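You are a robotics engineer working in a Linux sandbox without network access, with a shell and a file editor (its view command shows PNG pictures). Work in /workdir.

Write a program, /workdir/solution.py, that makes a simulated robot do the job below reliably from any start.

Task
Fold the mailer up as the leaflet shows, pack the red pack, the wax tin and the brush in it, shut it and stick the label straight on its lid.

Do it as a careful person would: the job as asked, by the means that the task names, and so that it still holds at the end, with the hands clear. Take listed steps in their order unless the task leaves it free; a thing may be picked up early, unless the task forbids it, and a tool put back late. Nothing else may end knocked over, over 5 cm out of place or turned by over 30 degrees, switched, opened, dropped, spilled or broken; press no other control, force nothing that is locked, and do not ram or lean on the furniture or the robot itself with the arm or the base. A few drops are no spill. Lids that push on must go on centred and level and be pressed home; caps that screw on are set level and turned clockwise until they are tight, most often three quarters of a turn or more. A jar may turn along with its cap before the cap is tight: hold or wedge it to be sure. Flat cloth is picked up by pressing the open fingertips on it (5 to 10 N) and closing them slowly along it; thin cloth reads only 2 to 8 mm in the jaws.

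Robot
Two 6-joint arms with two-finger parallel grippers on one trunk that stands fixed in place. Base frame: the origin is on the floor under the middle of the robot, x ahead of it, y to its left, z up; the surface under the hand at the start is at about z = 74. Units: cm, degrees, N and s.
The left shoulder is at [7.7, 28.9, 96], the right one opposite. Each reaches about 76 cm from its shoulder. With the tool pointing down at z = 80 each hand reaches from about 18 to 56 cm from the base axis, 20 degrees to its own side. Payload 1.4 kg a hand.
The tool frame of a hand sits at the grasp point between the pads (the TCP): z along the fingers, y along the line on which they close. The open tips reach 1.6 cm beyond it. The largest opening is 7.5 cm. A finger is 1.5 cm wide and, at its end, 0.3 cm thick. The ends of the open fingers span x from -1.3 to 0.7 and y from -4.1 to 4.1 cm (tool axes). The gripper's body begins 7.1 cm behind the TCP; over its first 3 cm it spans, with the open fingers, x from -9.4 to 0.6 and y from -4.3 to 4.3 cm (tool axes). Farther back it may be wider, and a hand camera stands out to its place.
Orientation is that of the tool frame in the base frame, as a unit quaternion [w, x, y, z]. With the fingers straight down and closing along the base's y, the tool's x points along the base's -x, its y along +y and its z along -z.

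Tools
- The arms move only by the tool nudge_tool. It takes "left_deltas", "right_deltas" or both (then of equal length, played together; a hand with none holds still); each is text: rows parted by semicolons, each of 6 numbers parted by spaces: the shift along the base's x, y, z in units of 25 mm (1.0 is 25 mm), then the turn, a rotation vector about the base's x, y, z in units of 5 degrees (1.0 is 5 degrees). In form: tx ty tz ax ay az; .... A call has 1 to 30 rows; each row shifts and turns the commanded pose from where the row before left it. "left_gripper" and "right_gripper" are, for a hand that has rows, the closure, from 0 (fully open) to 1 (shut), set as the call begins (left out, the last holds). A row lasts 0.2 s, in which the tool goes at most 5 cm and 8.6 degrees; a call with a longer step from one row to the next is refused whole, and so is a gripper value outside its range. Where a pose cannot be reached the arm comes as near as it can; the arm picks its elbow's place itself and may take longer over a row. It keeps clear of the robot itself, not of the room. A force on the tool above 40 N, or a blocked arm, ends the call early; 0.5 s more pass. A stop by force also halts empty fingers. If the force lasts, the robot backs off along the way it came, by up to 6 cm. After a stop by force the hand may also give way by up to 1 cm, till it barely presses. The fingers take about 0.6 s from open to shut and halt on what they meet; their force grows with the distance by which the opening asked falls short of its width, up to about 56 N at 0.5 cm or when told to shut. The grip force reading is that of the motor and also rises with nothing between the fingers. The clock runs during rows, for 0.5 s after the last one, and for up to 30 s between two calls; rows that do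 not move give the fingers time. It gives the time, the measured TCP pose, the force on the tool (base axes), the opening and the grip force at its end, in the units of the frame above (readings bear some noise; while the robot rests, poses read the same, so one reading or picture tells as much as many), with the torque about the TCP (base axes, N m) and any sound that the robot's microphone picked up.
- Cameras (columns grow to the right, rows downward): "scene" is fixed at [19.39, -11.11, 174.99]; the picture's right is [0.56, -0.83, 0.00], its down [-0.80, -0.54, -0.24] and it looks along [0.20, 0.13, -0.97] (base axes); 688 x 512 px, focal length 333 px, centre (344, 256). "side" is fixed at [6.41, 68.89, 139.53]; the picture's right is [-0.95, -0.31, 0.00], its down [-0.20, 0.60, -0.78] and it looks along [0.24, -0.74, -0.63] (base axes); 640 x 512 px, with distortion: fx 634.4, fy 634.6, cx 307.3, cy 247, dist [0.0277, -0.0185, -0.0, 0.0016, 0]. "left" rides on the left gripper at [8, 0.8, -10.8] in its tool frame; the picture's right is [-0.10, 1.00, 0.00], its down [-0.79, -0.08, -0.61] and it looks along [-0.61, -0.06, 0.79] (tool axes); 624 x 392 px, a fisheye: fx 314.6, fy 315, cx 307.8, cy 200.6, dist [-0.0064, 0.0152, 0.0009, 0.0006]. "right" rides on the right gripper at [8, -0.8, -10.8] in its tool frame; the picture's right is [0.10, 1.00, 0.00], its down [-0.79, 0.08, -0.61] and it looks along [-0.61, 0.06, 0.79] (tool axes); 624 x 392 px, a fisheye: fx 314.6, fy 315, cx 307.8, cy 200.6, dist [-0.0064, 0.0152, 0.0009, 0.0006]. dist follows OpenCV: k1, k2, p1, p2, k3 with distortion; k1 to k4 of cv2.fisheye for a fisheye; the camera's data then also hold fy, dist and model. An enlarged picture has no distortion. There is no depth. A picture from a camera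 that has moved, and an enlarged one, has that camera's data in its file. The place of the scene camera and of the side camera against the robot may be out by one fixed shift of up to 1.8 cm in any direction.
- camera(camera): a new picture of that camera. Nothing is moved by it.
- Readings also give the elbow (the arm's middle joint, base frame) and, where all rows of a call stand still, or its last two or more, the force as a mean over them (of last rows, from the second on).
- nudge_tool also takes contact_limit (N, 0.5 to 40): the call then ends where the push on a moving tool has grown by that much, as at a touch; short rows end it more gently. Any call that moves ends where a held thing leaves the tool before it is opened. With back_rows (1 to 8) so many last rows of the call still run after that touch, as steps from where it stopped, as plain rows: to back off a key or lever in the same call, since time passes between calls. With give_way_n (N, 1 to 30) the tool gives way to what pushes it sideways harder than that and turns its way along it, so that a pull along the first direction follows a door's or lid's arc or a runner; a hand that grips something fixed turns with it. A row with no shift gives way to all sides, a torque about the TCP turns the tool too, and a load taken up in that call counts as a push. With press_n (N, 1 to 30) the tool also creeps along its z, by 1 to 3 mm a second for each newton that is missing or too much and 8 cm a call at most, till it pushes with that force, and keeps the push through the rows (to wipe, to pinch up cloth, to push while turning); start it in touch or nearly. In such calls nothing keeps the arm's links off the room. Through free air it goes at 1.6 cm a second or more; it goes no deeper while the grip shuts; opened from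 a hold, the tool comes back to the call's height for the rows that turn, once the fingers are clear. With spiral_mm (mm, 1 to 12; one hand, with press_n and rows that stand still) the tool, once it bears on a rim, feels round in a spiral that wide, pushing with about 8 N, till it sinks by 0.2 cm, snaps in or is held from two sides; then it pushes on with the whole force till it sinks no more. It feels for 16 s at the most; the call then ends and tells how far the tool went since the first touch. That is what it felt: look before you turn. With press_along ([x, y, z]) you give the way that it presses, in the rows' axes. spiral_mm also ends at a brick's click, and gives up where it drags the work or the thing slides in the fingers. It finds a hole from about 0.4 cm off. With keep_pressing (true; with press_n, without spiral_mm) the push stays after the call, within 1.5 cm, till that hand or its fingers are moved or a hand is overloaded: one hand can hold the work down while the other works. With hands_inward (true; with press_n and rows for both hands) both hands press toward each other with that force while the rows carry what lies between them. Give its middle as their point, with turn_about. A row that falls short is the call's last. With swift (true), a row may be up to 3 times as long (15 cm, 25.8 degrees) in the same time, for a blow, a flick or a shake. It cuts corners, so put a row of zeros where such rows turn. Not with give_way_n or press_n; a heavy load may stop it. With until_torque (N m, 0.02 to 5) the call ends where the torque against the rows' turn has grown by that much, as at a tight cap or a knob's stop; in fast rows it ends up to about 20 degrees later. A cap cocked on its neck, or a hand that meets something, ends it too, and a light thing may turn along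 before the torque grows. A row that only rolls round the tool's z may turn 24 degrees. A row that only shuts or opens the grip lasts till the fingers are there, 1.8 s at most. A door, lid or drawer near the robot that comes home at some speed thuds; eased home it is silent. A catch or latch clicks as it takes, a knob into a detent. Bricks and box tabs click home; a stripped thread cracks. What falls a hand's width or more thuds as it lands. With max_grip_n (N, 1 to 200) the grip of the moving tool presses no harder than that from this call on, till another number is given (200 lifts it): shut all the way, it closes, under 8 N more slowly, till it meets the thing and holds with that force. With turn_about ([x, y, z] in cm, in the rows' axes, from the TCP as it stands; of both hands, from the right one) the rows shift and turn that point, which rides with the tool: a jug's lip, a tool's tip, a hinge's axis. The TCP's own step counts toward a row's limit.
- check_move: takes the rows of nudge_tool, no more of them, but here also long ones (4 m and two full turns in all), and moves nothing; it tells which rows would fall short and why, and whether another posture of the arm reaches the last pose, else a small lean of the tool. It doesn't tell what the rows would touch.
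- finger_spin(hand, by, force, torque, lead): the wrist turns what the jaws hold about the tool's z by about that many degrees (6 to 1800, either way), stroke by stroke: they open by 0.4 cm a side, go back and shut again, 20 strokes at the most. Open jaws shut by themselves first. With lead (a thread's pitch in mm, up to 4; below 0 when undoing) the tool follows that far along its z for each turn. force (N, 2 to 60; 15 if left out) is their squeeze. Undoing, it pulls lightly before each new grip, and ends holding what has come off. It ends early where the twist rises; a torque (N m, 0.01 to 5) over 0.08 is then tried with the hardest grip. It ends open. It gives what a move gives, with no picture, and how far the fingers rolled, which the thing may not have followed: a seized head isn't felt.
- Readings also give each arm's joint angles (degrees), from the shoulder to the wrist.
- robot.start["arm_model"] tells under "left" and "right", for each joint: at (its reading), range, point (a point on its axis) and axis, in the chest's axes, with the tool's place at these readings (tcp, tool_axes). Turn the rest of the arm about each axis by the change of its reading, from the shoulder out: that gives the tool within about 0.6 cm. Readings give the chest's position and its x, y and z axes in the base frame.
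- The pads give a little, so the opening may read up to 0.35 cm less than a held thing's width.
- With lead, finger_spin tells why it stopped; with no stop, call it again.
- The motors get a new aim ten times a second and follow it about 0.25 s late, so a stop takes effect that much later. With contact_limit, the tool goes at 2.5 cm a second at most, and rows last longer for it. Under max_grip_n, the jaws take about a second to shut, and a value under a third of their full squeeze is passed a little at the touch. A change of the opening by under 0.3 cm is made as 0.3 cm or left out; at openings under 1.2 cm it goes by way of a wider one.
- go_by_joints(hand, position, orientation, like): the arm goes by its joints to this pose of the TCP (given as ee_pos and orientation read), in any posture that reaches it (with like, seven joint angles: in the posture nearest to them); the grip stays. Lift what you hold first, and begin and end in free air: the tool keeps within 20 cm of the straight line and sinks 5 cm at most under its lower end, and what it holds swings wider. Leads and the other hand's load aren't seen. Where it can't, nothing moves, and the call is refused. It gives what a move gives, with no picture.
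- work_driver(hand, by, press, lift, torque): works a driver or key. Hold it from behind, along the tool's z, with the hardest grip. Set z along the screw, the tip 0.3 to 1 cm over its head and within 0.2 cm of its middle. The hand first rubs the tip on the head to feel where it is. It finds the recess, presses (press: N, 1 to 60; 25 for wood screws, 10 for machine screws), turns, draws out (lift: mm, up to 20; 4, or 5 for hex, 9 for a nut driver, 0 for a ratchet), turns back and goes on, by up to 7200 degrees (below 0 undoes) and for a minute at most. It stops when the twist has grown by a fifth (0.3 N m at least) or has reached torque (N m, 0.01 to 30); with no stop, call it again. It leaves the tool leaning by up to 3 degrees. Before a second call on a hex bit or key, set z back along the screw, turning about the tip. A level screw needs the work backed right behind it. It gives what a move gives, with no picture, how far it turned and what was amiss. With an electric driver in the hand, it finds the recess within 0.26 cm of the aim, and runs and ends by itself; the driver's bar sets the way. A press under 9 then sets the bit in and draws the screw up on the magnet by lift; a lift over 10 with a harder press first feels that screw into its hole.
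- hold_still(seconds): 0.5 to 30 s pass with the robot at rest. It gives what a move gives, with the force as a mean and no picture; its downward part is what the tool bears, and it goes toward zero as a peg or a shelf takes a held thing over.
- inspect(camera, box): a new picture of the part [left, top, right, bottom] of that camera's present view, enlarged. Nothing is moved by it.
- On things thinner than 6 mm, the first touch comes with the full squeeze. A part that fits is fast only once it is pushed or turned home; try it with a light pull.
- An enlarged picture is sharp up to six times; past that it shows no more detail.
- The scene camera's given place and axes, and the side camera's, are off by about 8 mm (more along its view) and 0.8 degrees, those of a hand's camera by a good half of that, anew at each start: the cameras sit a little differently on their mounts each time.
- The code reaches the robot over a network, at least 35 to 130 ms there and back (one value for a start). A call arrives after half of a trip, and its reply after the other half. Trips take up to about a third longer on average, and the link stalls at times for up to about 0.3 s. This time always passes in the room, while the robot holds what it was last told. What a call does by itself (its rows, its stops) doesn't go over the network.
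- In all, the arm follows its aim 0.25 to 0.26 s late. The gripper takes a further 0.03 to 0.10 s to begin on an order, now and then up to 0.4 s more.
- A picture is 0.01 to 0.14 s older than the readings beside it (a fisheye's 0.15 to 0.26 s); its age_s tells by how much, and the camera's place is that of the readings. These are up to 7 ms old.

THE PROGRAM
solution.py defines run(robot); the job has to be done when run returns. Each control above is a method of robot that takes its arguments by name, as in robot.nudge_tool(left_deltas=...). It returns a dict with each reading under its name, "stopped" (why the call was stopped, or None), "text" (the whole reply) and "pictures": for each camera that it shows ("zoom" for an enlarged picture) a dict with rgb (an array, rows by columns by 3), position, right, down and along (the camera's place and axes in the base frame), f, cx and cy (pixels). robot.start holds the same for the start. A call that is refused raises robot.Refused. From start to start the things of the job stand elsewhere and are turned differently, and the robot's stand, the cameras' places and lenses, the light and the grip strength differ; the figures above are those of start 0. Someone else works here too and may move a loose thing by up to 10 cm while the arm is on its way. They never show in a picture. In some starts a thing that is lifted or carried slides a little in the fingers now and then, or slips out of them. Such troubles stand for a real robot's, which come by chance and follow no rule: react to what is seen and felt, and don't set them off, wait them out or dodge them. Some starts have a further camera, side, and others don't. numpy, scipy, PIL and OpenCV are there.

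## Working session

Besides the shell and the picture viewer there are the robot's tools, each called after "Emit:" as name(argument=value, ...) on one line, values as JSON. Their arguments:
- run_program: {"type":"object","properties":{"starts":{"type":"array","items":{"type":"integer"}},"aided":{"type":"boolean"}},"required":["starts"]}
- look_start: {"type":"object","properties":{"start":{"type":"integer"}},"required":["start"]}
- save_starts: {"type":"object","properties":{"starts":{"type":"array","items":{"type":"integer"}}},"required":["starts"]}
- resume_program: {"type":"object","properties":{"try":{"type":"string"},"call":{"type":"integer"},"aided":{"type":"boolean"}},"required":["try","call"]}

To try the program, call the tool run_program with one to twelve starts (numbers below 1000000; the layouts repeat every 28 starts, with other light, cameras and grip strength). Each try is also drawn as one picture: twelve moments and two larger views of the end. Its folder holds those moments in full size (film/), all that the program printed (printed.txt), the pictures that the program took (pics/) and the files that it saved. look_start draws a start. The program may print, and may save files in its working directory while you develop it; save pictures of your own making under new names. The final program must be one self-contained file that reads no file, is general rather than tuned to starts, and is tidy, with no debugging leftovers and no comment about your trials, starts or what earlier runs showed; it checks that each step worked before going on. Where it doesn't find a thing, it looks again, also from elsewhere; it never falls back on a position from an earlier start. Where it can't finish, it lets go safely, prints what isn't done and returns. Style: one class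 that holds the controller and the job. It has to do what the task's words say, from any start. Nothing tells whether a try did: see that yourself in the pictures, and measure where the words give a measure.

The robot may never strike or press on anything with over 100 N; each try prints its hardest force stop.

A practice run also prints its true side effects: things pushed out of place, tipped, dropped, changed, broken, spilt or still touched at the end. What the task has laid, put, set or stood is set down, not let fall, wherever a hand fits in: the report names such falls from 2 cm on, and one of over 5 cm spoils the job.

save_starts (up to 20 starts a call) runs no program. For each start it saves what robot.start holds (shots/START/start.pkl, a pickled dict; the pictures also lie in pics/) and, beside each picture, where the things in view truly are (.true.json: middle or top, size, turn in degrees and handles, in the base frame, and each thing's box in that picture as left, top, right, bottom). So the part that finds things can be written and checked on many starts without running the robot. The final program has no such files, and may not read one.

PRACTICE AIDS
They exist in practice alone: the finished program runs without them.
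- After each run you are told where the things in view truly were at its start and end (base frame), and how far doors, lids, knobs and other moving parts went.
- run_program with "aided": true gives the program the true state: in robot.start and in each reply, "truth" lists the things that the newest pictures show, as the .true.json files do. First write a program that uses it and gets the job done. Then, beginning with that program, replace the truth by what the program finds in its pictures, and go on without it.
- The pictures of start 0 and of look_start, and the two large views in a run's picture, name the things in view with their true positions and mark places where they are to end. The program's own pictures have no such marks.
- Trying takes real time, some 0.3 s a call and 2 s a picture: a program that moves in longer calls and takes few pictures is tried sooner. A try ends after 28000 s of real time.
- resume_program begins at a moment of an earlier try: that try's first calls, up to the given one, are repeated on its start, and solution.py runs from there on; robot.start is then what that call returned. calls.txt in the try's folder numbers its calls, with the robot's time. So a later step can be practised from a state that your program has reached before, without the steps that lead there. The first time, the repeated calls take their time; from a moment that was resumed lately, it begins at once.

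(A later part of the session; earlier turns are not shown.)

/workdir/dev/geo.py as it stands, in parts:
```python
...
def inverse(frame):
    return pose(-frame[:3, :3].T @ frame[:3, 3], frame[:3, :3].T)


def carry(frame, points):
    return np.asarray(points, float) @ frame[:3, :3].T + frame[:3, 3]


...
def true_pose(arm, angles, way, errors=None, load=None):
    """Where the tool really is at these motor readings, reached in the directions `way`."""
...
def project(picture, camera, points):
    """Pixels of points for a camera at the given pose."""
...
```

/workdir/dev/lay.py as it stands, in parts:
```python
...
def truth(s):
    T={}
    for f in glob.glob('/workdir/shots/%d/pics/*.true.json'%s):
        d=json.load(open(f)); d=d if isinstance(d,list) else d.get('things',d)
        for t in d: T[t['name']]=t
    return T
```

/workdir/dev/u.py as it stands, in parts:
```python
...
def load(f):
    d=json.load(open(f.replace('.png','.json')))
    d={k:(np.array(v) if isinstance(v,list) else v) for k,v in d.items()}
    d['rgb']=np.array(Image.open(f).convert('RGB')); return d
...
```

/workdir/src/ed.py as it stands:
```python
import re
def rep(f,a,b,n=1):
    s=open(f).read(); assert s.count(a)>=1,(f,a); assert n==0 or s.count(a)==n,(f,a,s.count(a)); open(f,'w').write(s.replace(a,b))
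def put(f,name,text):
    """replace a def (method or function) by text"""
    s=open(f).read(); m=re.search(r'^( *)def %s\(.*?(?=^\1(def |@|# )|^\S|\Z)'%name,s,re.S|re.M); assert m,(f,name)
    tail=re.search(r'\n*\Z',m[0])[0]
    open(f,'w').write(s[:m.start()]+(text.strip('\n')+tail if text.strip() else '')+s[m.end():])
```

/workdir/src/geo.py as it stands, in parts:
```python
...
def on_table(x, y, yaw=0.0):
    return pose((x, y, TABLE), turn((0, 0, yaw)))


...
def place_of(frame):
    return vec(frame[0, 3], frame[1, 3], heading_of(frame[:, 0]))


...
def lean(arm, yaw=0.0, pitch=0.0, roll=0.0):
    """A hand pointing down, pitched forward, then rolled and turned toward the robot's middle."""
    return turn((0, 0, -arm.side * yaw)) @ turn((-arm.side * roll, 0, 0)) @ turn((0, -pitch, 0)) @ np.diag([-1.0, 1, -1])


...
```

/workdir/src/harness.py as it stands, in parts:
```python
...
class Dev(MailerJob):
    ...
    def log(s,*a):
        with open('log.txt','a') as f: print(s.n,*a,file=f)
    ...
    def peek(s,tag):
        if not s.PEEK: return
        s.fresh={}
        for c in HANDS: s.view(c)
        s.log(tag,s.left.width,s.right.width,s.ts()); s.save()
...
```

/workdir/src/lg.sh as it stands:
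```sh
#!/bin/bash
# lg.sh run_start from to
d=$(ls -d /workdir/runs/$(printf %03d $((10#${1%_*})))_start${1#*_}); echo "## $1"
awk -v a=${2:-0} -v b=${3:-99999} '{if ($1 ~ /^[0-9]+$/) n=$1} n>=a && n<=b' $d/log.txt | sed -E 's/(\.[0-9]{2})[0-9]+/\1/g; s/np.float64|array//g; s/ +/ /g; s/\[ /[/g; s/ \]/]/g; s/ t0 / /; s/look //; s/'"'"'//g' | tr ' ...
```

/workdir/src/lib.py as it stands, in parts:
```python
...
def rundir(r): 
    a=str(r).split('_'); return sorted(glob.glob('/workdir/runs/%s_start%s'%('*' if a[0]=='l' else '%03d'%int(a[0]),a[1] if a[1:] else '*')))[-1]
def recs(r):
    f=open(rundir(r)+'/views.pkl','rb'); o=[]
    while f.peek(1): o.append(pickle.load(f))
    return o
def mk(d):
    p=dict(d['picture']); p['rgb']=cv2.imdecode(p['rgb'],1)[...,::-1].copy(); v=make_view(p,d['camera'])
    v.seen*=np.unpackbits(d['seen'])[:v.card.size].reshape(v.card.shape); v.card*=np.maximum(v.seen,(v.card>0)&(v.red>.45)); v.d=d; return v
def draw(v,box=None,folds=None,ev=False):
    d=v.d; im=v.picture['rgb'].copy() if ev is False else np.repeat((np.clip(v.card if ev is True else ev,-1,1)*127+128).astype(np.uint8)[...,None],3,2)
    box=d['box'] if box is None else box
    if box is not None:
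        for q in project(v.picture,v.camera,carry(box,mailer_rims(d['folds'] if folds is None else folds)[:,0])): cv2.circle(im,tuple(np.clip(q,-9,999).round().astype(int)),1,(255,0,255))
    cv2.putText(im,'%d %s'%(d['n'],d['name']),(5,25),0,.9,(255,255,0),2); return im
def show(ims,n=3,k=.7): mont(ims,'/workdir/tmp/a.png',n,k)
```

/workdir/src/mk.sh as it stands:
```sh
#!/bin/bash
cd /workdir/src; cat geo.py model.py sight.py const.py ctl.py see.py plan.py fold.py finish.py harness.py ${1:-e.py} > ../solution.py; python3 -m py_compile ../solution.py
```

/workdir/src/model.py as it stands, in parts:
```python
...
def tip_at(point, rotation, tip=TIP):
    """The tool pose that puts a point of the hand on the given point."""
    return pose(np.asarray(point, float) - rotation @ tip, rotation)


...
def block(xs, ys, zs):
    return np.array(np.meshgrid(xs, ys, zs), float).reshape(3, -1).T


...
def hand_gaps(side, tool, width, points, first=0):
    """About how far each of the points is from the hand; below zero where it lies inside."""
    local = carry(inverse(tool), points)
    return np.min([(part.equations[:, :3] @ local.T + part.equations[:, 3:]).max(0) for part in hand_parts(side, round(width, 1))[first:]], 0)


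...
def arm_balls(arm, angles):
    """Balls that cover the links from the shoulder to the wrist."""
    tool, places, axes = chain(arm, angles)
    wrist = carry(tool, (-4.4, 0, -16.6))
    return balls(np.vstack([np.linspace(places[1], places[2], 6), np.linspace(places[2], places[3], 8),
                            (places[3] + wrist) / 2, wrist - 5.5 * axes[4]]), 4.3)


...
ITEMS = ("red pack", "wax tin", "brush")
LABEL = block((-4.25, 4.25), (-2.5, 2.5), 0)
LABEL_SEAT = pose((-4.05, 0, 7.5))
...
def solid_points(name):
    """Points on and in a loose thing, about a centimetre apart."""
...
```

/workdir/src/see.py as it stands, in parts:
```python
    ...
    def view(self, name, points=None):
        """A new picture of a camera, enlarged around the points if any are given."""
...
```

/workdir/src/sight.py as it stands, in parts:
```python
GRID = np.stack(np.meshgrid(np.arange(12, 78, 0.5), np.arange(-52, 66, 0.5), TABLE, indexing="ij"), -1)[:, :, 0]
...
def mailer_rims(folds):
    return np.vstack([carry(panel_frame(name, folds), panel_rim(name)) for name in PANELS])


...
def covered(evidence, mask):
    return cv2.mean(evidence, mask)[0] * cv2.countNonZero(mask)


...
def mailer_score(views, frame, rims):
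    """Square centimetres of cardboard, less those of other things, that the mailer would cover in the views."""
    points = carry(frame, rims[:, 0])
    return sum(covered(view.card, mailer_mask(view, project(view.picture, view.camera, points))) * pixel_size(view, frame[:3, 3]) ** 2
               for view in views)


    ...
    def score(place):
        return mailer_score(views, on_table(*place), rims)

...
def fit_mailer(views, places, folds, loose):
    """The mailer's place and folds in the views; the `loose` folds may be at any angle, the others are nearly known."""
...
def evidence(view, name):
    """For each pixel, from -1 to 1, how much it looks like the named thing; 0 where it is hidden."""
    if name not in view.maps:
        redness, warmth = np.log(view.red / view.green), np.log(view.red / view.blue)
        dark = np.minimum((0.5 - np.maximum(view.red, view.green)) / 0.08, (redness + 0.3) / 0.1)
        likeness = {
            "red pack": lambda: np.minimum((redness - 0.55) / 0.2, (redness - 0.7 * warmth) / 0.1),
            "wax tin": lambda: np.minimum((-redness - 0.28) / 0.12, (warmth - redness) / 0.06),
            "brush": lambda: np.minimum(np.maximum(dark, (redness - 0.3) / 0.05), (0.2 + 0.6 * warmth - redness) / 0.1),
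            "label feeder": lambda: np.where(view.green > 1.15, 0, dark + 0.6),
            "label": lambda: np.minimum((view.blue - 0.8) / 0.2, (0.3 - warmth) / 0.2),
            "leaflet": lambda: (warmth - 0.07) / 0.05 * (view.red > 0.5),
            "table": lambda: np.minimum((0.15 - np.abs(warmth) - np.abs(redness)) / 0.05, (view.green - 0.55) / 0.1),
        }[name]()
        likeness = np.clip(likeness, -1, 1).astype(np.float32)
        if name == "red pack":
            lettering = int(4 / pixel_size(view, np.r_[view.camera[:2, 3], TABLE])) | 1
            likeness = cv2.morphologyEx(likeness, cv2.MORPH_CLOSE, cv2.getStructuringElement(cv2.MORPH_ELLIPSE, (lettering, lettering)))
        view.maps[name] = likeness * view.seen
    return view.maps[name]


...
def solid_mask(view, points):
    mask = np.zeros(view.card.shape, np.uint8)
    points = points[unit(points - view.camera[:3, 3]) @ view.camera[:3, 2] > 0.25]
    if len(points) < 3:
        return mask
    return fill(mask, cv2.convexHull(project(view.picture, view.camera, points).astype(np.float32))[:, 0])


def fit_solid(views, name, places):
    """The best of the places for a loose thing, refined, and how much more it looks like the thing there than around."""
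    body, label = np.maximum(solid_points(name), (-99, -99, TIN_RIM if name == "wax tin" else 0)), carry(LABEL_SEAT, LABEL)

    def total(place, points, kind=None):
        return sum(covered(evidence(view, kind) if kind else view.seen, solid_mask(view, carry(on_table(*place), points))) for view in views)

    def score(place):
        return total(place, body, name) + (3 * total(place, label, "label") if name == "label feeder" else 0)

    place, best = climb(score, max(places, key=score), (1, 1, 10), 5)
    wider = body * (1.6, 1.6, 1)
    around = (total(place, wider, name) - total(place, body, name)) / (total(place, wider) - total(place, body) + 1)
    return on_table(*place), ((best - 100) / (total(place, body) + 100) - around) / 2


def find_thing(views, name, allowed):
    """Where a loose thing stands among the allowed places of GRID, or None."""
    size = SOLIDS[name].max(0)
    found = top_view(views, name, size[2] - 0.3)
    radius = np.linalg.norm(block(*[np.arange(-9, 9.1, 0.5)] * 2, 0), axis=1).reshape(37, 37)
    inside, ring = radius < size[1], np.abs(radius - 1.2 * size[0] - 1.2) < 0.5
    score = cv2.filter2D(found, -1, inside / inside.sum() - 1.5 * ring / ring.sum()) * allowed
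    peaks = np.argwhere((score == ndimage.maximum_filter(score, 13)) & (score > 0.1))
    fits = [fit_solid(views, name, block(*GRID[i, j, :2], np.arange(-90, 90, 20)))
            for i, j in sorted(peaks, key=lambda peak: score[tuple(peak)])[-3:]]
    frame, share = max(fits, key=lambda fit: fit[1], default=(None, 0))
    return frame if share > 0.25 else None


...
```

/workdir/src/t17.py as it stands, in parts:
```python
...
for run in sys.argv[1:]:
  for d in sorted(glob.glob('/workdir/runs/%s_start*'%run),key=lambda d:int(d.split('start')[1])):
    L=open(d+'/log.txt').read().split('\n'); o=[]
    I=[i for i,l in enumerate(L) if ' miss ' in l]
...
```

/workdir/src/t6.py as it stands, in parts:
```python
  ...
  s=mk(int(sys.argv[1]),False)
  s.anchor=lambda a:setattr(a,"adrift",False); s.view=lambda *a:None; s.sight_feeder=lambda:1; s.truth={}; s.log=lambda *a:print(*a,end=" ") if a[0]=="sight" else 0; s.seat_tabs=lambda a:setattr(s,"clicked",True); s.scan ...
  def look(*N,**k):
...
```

```bash
cd /workdir/src && cat > t18.py <<'EOF'
from lib import *
import warnings; warnings.simplefilter('ignore')
ims=[]
for r,n in (('128_0',869),('128_4',693),('128_15',774),('120_6',933),('128_2',843),('128_12',674),('128_20',723),('128_17',691)):
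    S=pickle.load(open(rundir(r)+'/state%d.pkl'%n,'rb')); F=S['folds']
    V=[mk(d) for d in recs(r) if n-3<d['n']<=n]
    print(r,{k:round(F[k]) for k in ('base','back wall','lid','tuck flap','left lid wing','right lid wing','front wall')},end=' ')
    G={**F,'base':0,'back wall':91,'lid':91,'tuck flap':88,'left lid wing':100,'right lid wing':100}
    print([round(mailer_score(V,S['box'],mailer_rims({**G,'lid':a}))) for a in (91,88,84,80,75,70,60)],end=' ')
    f=fit_mailer(V,[place_of(S['box'])],G,('lid',)); print(round(f.folds['lid']),round(f.share,2))
    if len(ims)<6: ims+=[draw(v,S['box'],F) for v in V]
show(ims,3,.7)
EOF
python3 t18.py
```

```text
128_0 {'base': 0, 'back wall': 91, 'lid': 73, 'tuck flap': 91, 'left lid wing': 95, 'right lid wing': 100, 'front wall': 87} [581, 581, 581, 581, 581, 577, 573] 78 0.95
128_4 {'base': 1, 'back wall': 91, 'lid': 76, 'tuck flap': 88, 'left lid wing': 94, 'right lid wing': 100, 'front wall': 87} [532, 532, 532, 533, 532, 527, 517] 76 0.96
128_15 {'base': 1, 'back wall': 89, 'lid': 75, 'tuck flap': 89, 'left lid wing': 92, 'right lid wing': 100, 'front wall': 87} [618, 618, 618, 618, 618, 614, 594] 91 0.96
120_6 {'base': 1, 'back wall': 91, 'lid': 79, 'tuck flap': 89, 'left lid wing': 87, 'right lid wing': 100, 'front wall': 88} [530, 530, 530, 530, 527, 519, 505] 79 0.99
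128_2 {'base': 0, 'back wall': 92, 'lid': 90, 'tuck flap': 88, 'left lid wing': 93, 'right lid wing': 100, 'front wall': 87} [622, 622, 622, 622, 622, 619, 612] 91 0.95
128_12 {'base': 0, 'back wall': 90, 'lid': 90, 'tuck flap': 88, 'left lid wing': 87, 'right lid wing': 100, 'front wall': 87} [590, 590, 590, 590, 587, 579, 565] 91 0.98
128_20 {'base': 1, 'back wall': 89, 'lid': 90, 'tuck flap': 88, 'left lid wing': 99, 'right lid wing': 100, 'front wall': 87} [534, 534, 534, 532, 528, 522, 509] 91 0.98
128_17 {'base': 1, 'back wall': 91, 'lid': 90, 'tuck flap': 88, 'left lid wing': 94, 'right lid wing': 100, 'front wall': 87} [610, 610, 610, 610, 608, 602, 595] 80 0.95
```

View /workdir/tmp/a.png

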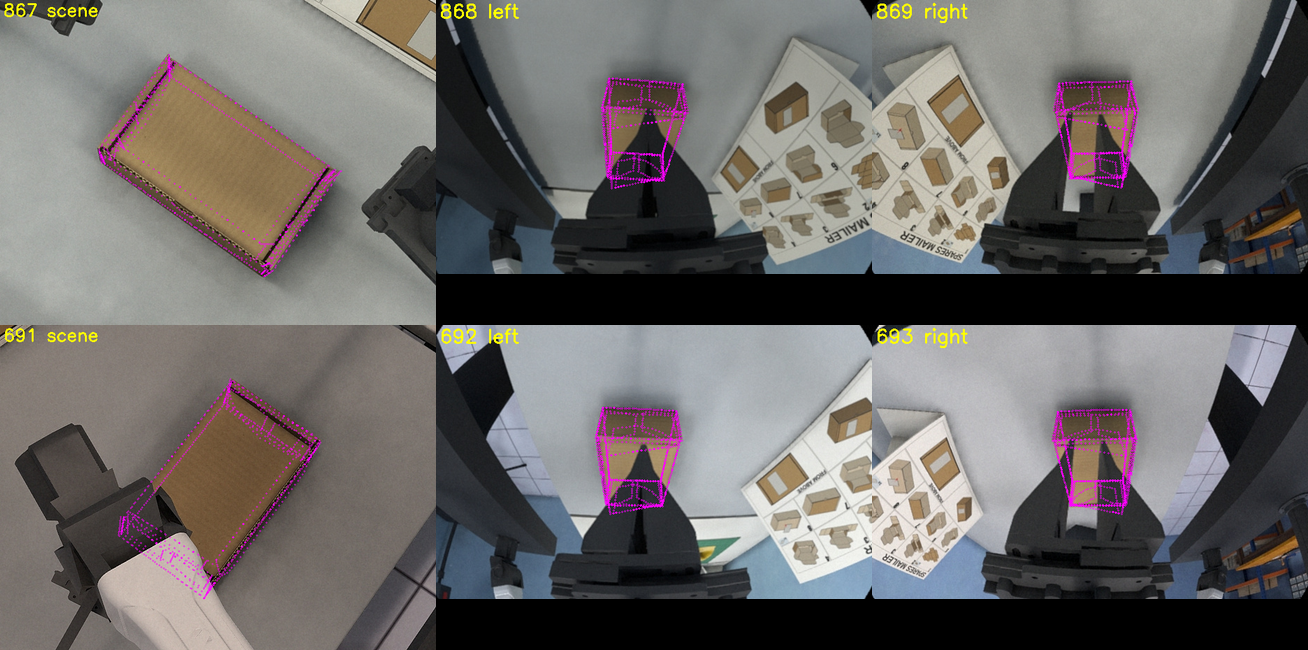

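```bash
cd /workdir/src && cat > t19.py <<'EOF'
from lib import *
import warnings; warnings.simplefilter('ignore')
def st(r,n): return SimpleNamespace(**pickle.load(open(rundir(r)+'/state%d.pkl'%n,'rb')))
S=st('128_16',482); print(place_of(S.box),place_of(S.things['label feeder']),S.truth['label feeder'],S.truth['label'],place_of(S.G))
a=S.arms['left']; tool=S.box@tip_at((-1.3,24.5,1.2),lean(a,0,10,42),(0.3,0,1.55)); P=carry(S.things['label feeder'],solid_points('label feeder'))
g=hand_gaps(1,tool,0,P); print(g.min(),P[g.argmin()],carry(inverse(tool),P[g.argmin()]))
S=st('128_16',493) if glob.glob(rundir('128_16')+'/state493.pkl') else None
S=st('128_17',707)
for a in S.arms.values(): print(a.angles.round(),true_pose(a,a.angles,0)[:3,3].round(),arm_balls(a,a.angles)[[0,-1]].round())
EOF
python3 t19.py; grep -n "def arm_balls" -A32 model.py; grep -n "LABEL" model.py; ./lg.sh 128_18 769 912 | cut -c1-1500; ls ../runs/128_start16/pics | sed -n '/^48[3-7]/p'; ls ../runs/128_start17/pics | sed -n '/^70[7-9]/p'
```

```text
[38.3  -2.31 -0.29] [  24.06   43.5  -172.5 ] {'name': 'label feeder', 'centre': [47.5, 35.0, 77.7], 'size': [12.0, 11.8, 7.5], 'yaw': -69.0, 'tilt': 0, 'foot_top_z': [74.0, 81.5]} {'name': 'label', 'centre': [43.7, 33.6, 81.5], 'size': [5.0, 8.5, 0.0], 'yaw': -69.0, 'tilt': 0, 'foot_top_z': [81.4, 81.6]} [-0.6  -0.21 -0.58]
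4.163660879197946 [30.7  38.32 80.43] [  4.16   8.46 -14.01]
[ -14.    6.  121.   17.   95. -105.] [45. 46. 93.] [[  8.  30.  96.   4.]
 [ 33.  37. 103.   4.]]
[  6.  16.  96.  61.  77. -74.] [ 41. -26.  93.] [[  8. -30.  96.   4.]
 [ 46. -26. 111.   4.]]
109:def arm_balls(arm, angles):
110-    """Balls that cover the links from the shoulder to the wrist."""
111-    tool, places, axes = chain(arm, angles)
112-    wrist = carry(tool, (-4.4, 0, -16.6))
113-    return balls(np.vstack([np.linspace(places[1], places[2], 6), np.linspace(places[2], places[3], 8),
114-                            (places[3] + wrist) / 2, wrist - 5.5 * axes[4]]), 4.3)
115-
116-
117-def hand_balls(tool):
118-    """Balls that cover a hand."""
119-    return np.vstack([balls(carry(tool, block((-7, -2), (-4, 0, 3), -7.5)), 3.5), balls(carry(tool, block(-2, (-2, 2), -2)), 3.2),
120-                      balls(carry(tool, block((-4.4, 0, 3, 6, 9), 0, -12)), 2.8)])
121-
122-
123-def room(arm, angles, width, obstacles, first=0):
124-    """How far an arm at these angles is from the nearest of the obstacles, given as balls."""
125-    tool = true_pose(arm, angles, 0.0)
126-    links = arm_balls(arm, angles)[6:]
127-    gap = (cdist(links[:, :3], obstacles[:, :3]) - links[:, 3:] - obstacles[:, 3]).min()
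128-    near = obstacles[np.linalg.norm(obstacles[:, :3] - carry(tool, (-1, 0, -9)), axis=1) - obstacles[:, 3] < 18]
129-    if len(near):
130-        gap = min(gap, (hand_gaps(arm.side, tool, width, near[:, :3], first) - near[:, 3]).min())
131-    return min(gap, hand_corners(arm.side, tool, width, first)[:, 2].min() - TABLE, 4.0)
132-
133-
134-CHEST = block((16.5, 13), np.arange(-42, 42, 1.5), (79.2, 81.5, 84, 86.2))
135-ITEMS = ("red pack", "wax tin", "brush")
136-LABEL = block((-4.25, 4.25), (-2.5, 2.5), 0)
137-LABEL_SEAT = pose((-4.05, 0, 7.5))
138-# Corner points of the loose things, each in a frame on the table under its middle, and their foot's middle for the leaflet.
139-TIN_RIM = 1.0
140-SOLIDS = {
141-    "red pack": block((-3.1, 3.1), (-2.25, 2.25), (0, 1.7)),
136:LABEL = block((-4.25, 4.25), (-2.5, 2.5), 0)
137:LABEL_SEAT = pose((-4.05, 0, 7.5))
## 128_18
769 [41.5 -13.3 -12.2] s0.81|769 DONE folding the mailer|772 held right 0.86|777 [38.5 -4.2 -1.2] |785 [38.5 -4.1 -1.2] |789 [38.5 -4.1 -1.2] L?5/-1|793 there red pack 0.92 [0. -0.1]|795 table [-0.1 -0. -0.4]|798 held right 4.45|803 held right 4.45|809 there red pack 0.92 [0.1 -0.1]|811 table [0. 0.1 -0.3]|814 held right 4.42|818 held right 4.42|824 there red pack 0.92 [0.1 -0.1]|826 table [0.1 -0. -0.3]|829 held right 4.43|833 held right 4.43|839 there red pack 0.92 [0. 0.]|841 table [0.2 -0. -0.3]|844 held right 4.43|848 held right 4.43|855 there red pack 0.93 [0.2 0.]|857 table [0.1 0. -0.3]|860 held right 4.45|864 held right 4.45|870 there red pack 0.92 [0.1 0.]|872 table [0.2 -0. -0.3]|875 held right 4.45|880 held right 4.45|886 there red pack 0.92 [0.1 0.]|888 table [0.1 -0. -0.3]|891 held right 4.45|896 held right 4.45|902 there red pack 0.92 [0.1 0.]|904 table [0.2 0. -0.3]|907 held right 4.45|912 held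 right 4.45| Trouble the red pack could not be moved retry|
707_zoom.json
707_zoom.png
708_left.json
708_left.png
709_right.json
709_right.png
```

View /workdir/runs/128_start16/film.png

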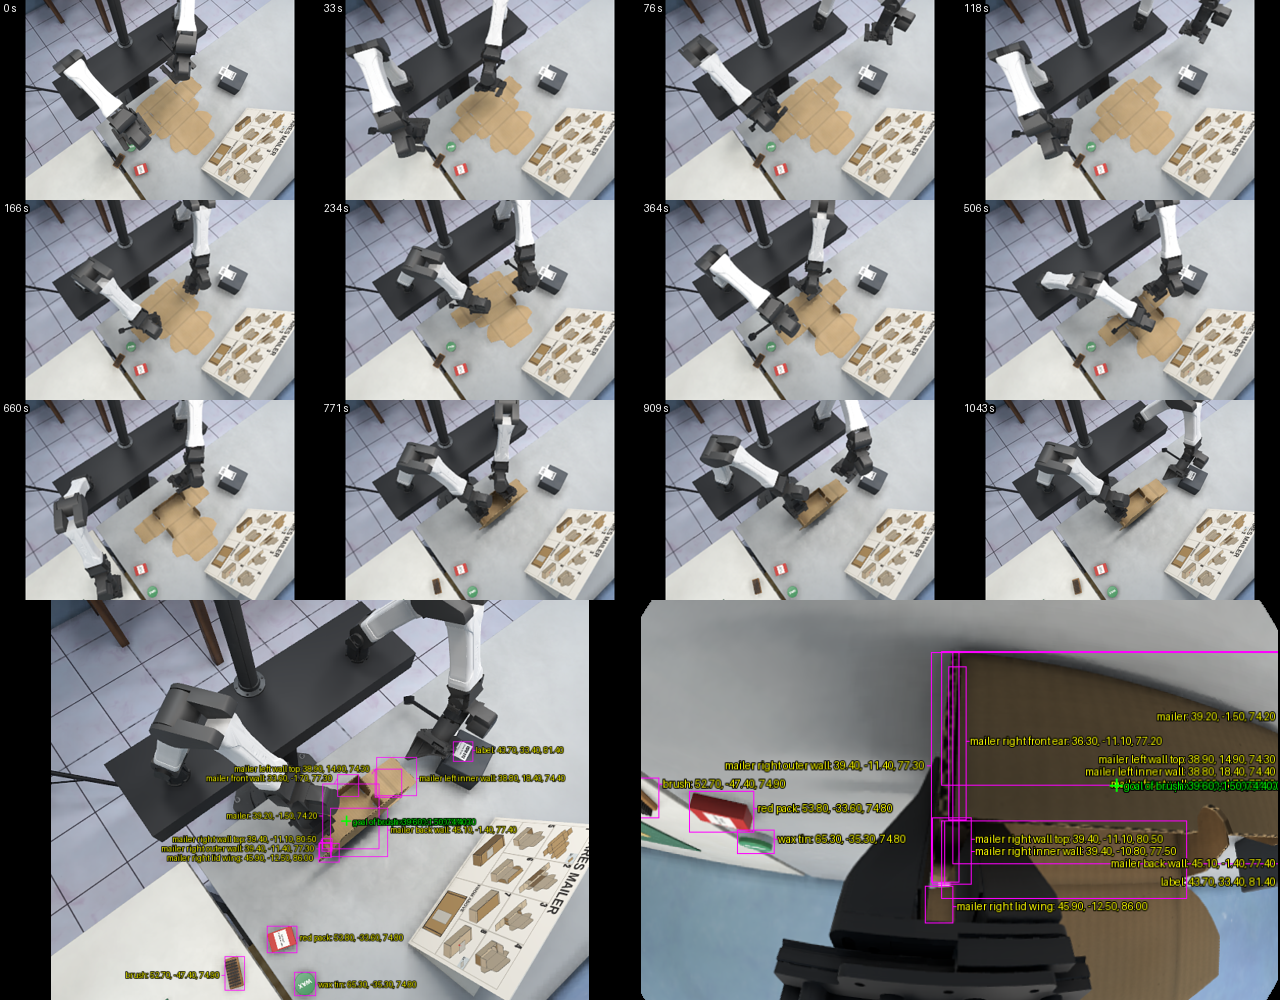

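```bash
cd /workdir/src && cat > t20.py <<'EOF'
from lib import *
import warnings,re; warnings.simplefilter('ignore')
from multiprocessing import Pool
cv2.setNumThreads(1)
def one(r):
    n=int([l for l in open(rundir(r)+'/log.txt') if 'DONE finding' in l][0].split()[0]); n0=int([l for l in open(rundir(r)+'/log.txt') if 'DONE measuring' in l][0].split()[0])
    S=SimpleNamespace(**pickle.load(open(rundir(r)+'/state%d.pkl'%n,'rb')))
    f=open(rundir(r)+'/views.pkl','rb'); V=[]
    while f.peek(1):
        d=pickle.load(f)
        if d['n']>n: break
        if d['n']>n0: V.append(mk(d))
    o=[]; g=globals(); fs=g['fit_solid']
    for name in ('label feeder',*ITEMS):
        t=S.truth[name]; T=S.G@on_table(*t['centre'][:2],t['yaw']+90); C=[]
        def spy(v,nm,p):
            fr,sh=fs(v,nm,p); C.append((sh,fr)); return fr,sh
        g['fit_solid']=spy
        left = GRID[..., 1] > S.box[1, 3] + 8
        find_thing(V,name,~left if name in ITEMS else left & (GRID[..., 0] > 22)); g['fit_solid']=fs
        s=name[0]+':'
        for sh,fr in sorted(C,key=lambda c:-c[0]):
            e=place_of(inverse(T)@fr); ok=np.hypot(*e[:2])<2
            s+=' %.2f%s'%(sh,'' if ok else '@%d,%d'%tuple(fr[:2,3]))
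            if name[0]=='l':
                M=[solid_mask(v,carry(fr@LABEL_SEAT,LABEL)) for v in V]; s+='(w%.1f%s)'%(sum(covered(evidence(v,'label'),m) for v,m in zip(V,M))/(1+sum(covered(v.seen,m) for v,m in zip(V,M))),' %d'%e[2] if ok else '')
        o.append(s)
    return r+' '+' | '.join(o)
R=[d.split('/')[-1].replace('start','') for a in sys.argv[1:] for d in sorted(glob.glob('/workdir/runs/%s_start*'%a),key=lambda d:int(d.split('start')[1]))]
for l in Pool(6).map(one,R): print(l)
EOF
nproc; OMP_NUM_THREADS=1 timeout 550 python3 t20.py 120 128
```

```text
2
120_0 l: | r: | w: | b:
120_1 l: | r: | w: | b:
120_2 l: | r: | w: | b:
120_4 l: | r: | w: | b:
120_5 l: | r: | w: | b:
120_6 l: | r: | w: | b:
120_7 l: | r: | w: | b:
120_8 l: | r: | w: | b:
120_10 l: | r: | w: | b:
120_11 l: | r: | w: | b:
120_14 l: | r: | w: | b:
120_19 l: | r: | w: | b:
128_0 l: | r: | w: | b:
128_2 l: | r: | w: | b:
128_4 l: | r: | w: | b:
128_9 l: | r: | w: | b:
128_11 l: | r: | w: | b:
128_12 l: | r: | w: | b:
128_13 l: | r: | w: | b:
128_15 l: | r: | w: | b:
128_16 l: | r: | w: | b:
128_17 l: | r: | w: | b:
128_18 l: | r: | w: | b:
128_20 l: | r: | w: | b:
```

```bash
cd /workdir/src && sed -i 's/g=globals()/g=find_thing.__globals__/; s/Pool(6)/Pool(2)/' t20.py; OMP_NUM_THREADS=1 timeout 550 python3 t20.py 120 128
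```

```text
120_0 l: 0.90(w0.8 1) 0.55@44,62(w1.0) 0.39@69,11(w0.9) | r: 0.79 | w: 0.70 | b: 0.53 0.24@22,-36 0.22@33,-36
120_1 l: 0.99(w0.9 0) | r: 0.80 | w: 0.61 | b: 0.64@31,-47 0.59 0.50@13,-34
120_2 l: 0.88(w0.7 0) 0.51@47,33(w0.8) | r: 0.81 | w: 0.68 0.20@56,-54 0.20@56,-54 | b: 0.58 0.27@49,-30 0.24@85,-30
120_4 l: 0.94(w0.8 0) 0.60@23,43(w0.7) 0.41@15,12(w0.2) | r: 0.81 | w: 0.74 | b: 0.56 0.44@17,-39 0.20@32,-36
120_5 l: 1.07(w0.9 0) | r: 0.82 | w: 0.71 0.24@55,-54 0.06@72,-54 | b: 0.51 0.45@14,-36 0.27@50,-30
120_6 l: 0.88(w0.8 0) 0.58@17,38(w-1.0) 0.44@21,16(w0.2) | r: 0.80 | w: 0.76 | b: 0.52 0.27@36,-40 0.18@51,-40
120_7 l: 0.96(w0.8 1) 0.47@47,65(w1.0) | r: 0.79 | w: 0.71 | b: 0.59 0.45@14,-36 0.26@84,-32
120_8 l: 0.83(w0.8 1) 0.83(w0.8 1) 0.62@41,29(w0.9) | r: 0.80 | w: 0.58 | b: 0.55 0.54@33,-46 0.18@74,-44
120_10 l: 0.89(w0.8 0) 0.89(w0.8 0) 0.37@79,18(w0.9) | r: 0.83 | w: 0.74 | b: 0.49@15,-37 0.49 0.26@15,-16
120_11 l: 0.86(w0.8 0) 0.53@18,37(w-1.0) 0.31@17,18(w-0.6) | r: 0.76 | w: 0.72 | b: 0.54 0.22@47,-36 0.20@34,-36
120_14 l: 0.83(w0.8 1) 0.50@69,29(w1.0) | r: 0.80 | w: 0.66 0.17@49,-50 0.17@50,-50 | b: 0.57 0.27@51,-26 0.25@78,-25
120_19 l: 1.20(w0.9 0) 0.43@73,23(w0.9) | r: 0.81 | w: 0.70 0.18@62,-55 | b: 0.60 0.23@66,-31 0.20@87,-31
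128_0 l: 0.90(w0.8 1) 0.48@43,40(w0.8) 0.48@47,64(w1.0) | r: 0.79 | w: 0.70 | b: 0.52 0.39@13,-34 0.22@33,-37
128_2 l: 0.87(w0.7 0) 0.50@47,34(w0.8) | r: 0.81 | w: 0.68 0.21@56,-54 0.20@56,-54 | b: 0.58 0.27@81,-30 0.27@50,-30
128_4 l: 0.93(w0.8 0) 0.62@23,43(w0.7) 0.41@15,12(w0.3) | r: 0.80 | w: 0.73 | b: 0.56 0.45@17,-39 0.20@18,15
128_9 l: 0.98(w0.9 0) 0.98(w0.9 0) 0.70@25,60(w1.0) | r: 0.79 | w: 0.61 | b: 0.55 0.45@14,-36 0.20@32,-35
128_11 l: 0.86(w0.8 0) 0.53@17,37(w-0.9) 0.33@18,19(w-0.6) | r: 0.78 | w: 0.73 | b: 0.54 0.23@35,-36 0.20@34,-36
128_12 l: 0.89(w0.8 2) 0.56@18,37(w-0.4) 0.30@17,13(w0.1) | r: 0.81 | w: 0.67 | b: 0.50 0.28@35,-41 0.20@83,-40
128_13 l: 0.94(w0.9 0) 0.54@24,43(w0.7) 0.40@15,12(w0.3) | r: 0.82 | w: 0.76 | b: 0.52 0.27@18,-38 0.22@33,-35
128_15 l: 0.92(w0.8 0) 0.71@16,37(w0.0) 0.38@15,19(w-0.9) | r: 0.83 | w: 0.71 | b: 0.50 0.25@33,-41 0.00@94,-43
128_16 l: 0.63@24,43(w0.8) 0.40@44,43(w0.9) 0.35@14,20(w0.0) | r: 0.78 | w: 0.73 | b: 0.43 0.37@18,-37 0.28@33,-41
128_17 l: 0.89(w0.8 -2) 0.29@24,42(w0.7) | r: 0.79 | w: 0.72 0.34@49,-50 | b: 0.54 0.46@18,-38 0.30@31,-26
128_18 l: 0.94(w0.8 1) 0.28@71,2(w0.8) | r: 0.82 | w: 0.65 | b: 0.50 0.24@31,-40 0.16@23,-41
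128_20 l: 0.88(w0.8 1) 0.56@23,37(w0.9) 0.39@85,19(w0.9) | r: 0.80 | w: 0.68 | b: 0.54 0.28@14,-34 0.27@15,16
```

```bash
cd /workdir/src && cat > t21.py <<'EOF'
from lib import *
import warnings; warnings.simplefilter('ignore')
def survey_views(r):
    n=int([l for l in open(rundir(r)+'/log.txt') if 'DONE finding' in l][0].split()[0]); n0=int([l for l in open(rundir(r)+'/log.txt') if 'DONE measuring' in l][0].split()[0])
    S=SimpleNamespace(**pickle.load(open(rundir(r)+'/state%d.pkl'%n,'rb')))
    f=open(rundir(r)+'/views.pkl','rb'); V=[]
    while f.peek(1):
        d=pickle.load(f)
        if d['n']>n: break
        if d['n']>n0: V.append(mk(d))
    return S,V
if __name__=='__main__':
  ims=[]
  for r,p in (('120_1',(31,-47)),('120_8',(33,-46)),('120_10',(15,-37))):
    S,V=survey_views(r); P=np.array([(*p,75),S.truth['brush']['centre']])
    V=[v for v in V if v.d['name']=='right']
    for v in (V[0],V[1],V[3]):
        im=v.picture['rgb'].copy()
        for q,c in zip(project(v.picture,v.camera,P),((255,0,255),(0,255,0))): cv2.circle(im,tuple(np.clip(q,-99,999).astype(int)),45,c)
        ims.append(im)
  show(ims,3,.7)
EOF
python3 t21.py
```

```text
(no output)
```

View /workdir/tmp/a.png

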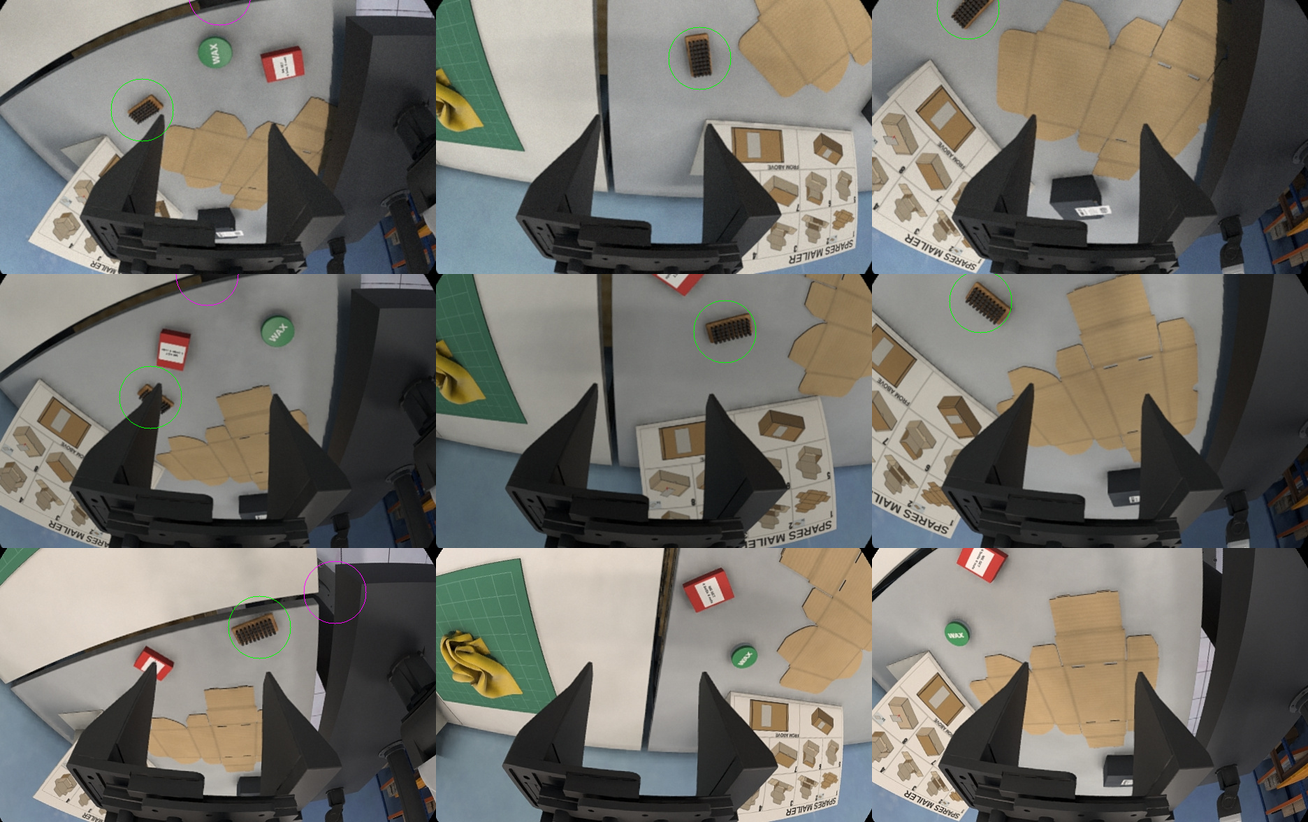

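```bash
cd /workdir/src && cat > p_.py <<'EOF'
from ed import *
rep('sight.py','''            "label feeder": lambda''','''            "wood": lambda: np.minimum(np.minimum(redness - 0.35, view.red - 0.25) / 0.05, (0.2 + 0.6 * warmth - redness) / 0.1),
            "label feeder": lambda''')
rep('sight.py','''    return on_table(*place), ((best - 100) / (total(place, body) + 100) - around) / 2
''','''    share = ((best - 100) / (total(place, body) + 100) - around) / 2
    if name == "brush":
        WOOD.append((total(place, body, "wood") / (total(place, body) + 1) + 1) / 2)
        share *= min(1, 4 * (total(place, body, "wood") / (total(place, body) + 1) + 1))
    return on_table(*place), share
''')
rep('sight.py','''    fits = [fit_solid(views, name, block(*GRID[i, j, :2], np.arange(-90, 90, 20)))
            for i, j in sorted(peaks, key=lambda peak: score[tuple(peak)])[-3:]]
    frame, share = max(fits, key=lambda fit: fit[1], default=(None, 0))
    return frame if share > 0.25 else None
''','''    starts, least = (block((0, -3, 3), (0, -4, 4), (-30, 0, 30)), 0.72) if name == "label feeder" else (block(0, 0, range(-90, 90, 20)), 0.25)
    fits = [fit_solid(views, name, starts + (*GRID[i, j, :2], 0)) for i, j in sorted(peaks, key=lambda peak: score[tuple(peak)])[-4:]]
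    frame, share = max(fits, key=lambda fit: fit[1], default=(None, 0))
    return frame if share > least else None
''')
EOF
python3 p_.py; sed -i 's/^def one(r):/WOOD=find_thing.__globals__["WOOD"]=[]\ndef one(r):/; s/C.append((sh,fr))/C.append((sh,fr,WOOD[-1:]))/; s/for sh,fr in sorted/for sh,fr,wd in sorted/; s/^            if name\[0\]==.l.:/            if name[0]=="b": s+="(%.2f)"%wd[0]\n            if 0:/; s/for name in (.label feeder.,\*ITEMS)/for name in ("label feeder","brush")/' t20.py; time OMP_NUM_THREADS=1 timeout 550 python3 t20.py 120 128
```

```text
120_0 l: 0.90 0.55@44,62 0.39@69,11 | b: 0.03(0.01) 0.00@83,-37(0.00) 0.00@22,-36(0.00) 0.00@33,-36(0.00)
120_1 l: 0.99 | b: 0.05(0.01) 0.00@31,-47(0.00) 0.00@13,-34(0.00) 0.00@51,-46(0.00)
120_2 l: 0.88 0.88 | b: 0.01(0.00) 0.00@85,-30(0.00) 0.00@85,-30(0.00) 0.00@49,-30(0.00)
120_4 l: 0.94 0.47@19,44 0.43@14,20 | b: 0.04(0.01) 0.00@17,-39(0.00) 0.00@32,-36(0.00) 0.00@18,15(0.00)
120_5 l: 1.07 | b: 0.02(0.00) 0.00@14,-36(0.00) 0.00@15,-33(0.00) 0.00@50,-30(0.00)
120_6 l: 0.88 0.50@17,36 0.30@17,19 | b: 0.04@36,-40(0.02) 0.01(0.00) 0.00@68,-40(0.00) 0.00@51,-40(0.00)
120_7 l: 0.96 0.50@45,62 | b: 0.00@14,-36(0.00) 0.00@13,15(0.00) 0.00(0.00) 0.00@84,-32(0.00)
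120_8 l: 0.83 0.83 0.83 | b: 0.03(0.01) 0.00@33,-46(0.00) 0.00@74,-44(0.00) 0.00@66,-45(0.00)
120_10 l: 0.89 0.89 0.37@79,17 | b: 0.00(0.00) 0.00@15,-37(0.00) 0.00@15,-16(0.00) 0.00@14,12(0.00)
120_11 l: 0.86 0.53@18,37 0.31@17,18 | b: 0.01(0.00) 0.00@76,-36(0.00) 0.00@34,-36(0.00) 0.00@47,-36(0.00)
120_14 l: 0.78@30,48 0.50@69,29 | b: 0.01(0.00) 0.00@78,-25(0.00) 0.00@51,-26(0.00) 0.00@51,-26(0.00)
120_19 l: 1.20 0.43@73,23 | b: 0.00(0.00) 0.00@87,-31(0.00) 0.00@24,-31(0.00) 0.00@66,-31(0.00)
128_0 l: 0.90 0.90 0.65@42,51 0.39@69,11 | b: 0.04(0.01) 0.00@13,-34(0.00) 0.00@83,-37(0.00) 0.00@33,-37(0.00)
128_2 l: 0.87 0.87 | b: 0.01(0.00) 0.00@81,-30(0.00) 0.00@81,-30(0.00) 0.00@50,-30(0.00)
128_4 l: 0.93 0.47@19,44 0.41@15,20 | b: 0.05(0.01) 0.00@17,-39(0.00) 0.00@28,-36(0.00) 0.00@18,15(0.00)
128_9 l: 0.98 0.98 0.70@25,60 | b: 0.01(0.00) 0.00@14,-36(0.00) 0.00@23,-35(0.00) 0.00@32,-35(0.00)
128_11 l: 0.86 0.53@17,37 0.33@18,19 | b: 0.01(0.00) 0.00@77,-36(0.00) 0.00@35,-36(0.00) 0.00@34,-36(0.00)
128_12 l: 0.89 0.56@18,37 0.34@18,19 0.34@18,19 | b: 0.02(0.00) 0.00@83,-40(0.00) 0.00@35,-41(0.00) 0.00@35,-41(0.00)
128_13 l: 0.94 0.94 0.61@16,36 0.28@13,19 | b: 0.04(0.01) 0.00@91,-34(0.00) 0.00@18,-38(0.00) 0.00@33,-35(0.00)
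128_15 l: 0.92 0.71@16,37 0.35@15,19 | b: 0.03(0.01) 0.00@18,-39(0.00) 0.00@33,-41(0.00) 0.00@94,-43(0.00)
128_16 l: 0.89 0.89 0.36@18,43 0.34@14,20 | b: 0.00(0.00) 0.00@18,-37(0.00) 0.00@33,-41(0.00) 0.00@17,-17(0.00)
128_17 l: 0.89 0.62@14,37 | b: 0.01(0.00) 0.00@18,-38(0.00) 0.00@18,-38(0.00) 0.00@31,-26(0.00)
128_18 l: 0.94 0.28@71,2 | b: 0.04(0.01) 0.00@31,-40(0.00) 0.00@31,-40(0.00) 0.00@23,-41(0.00)
128_20 l: 0.88 0.56@23,37 0.39@85,19 | b: 0.03(0.01) 0.00@14,-34(0.00) 0.00@15,-16(0.00) 0.00@15,16(0.00)
real	0m28.559s
user	0m50.963s
sys	0m0.531s
```

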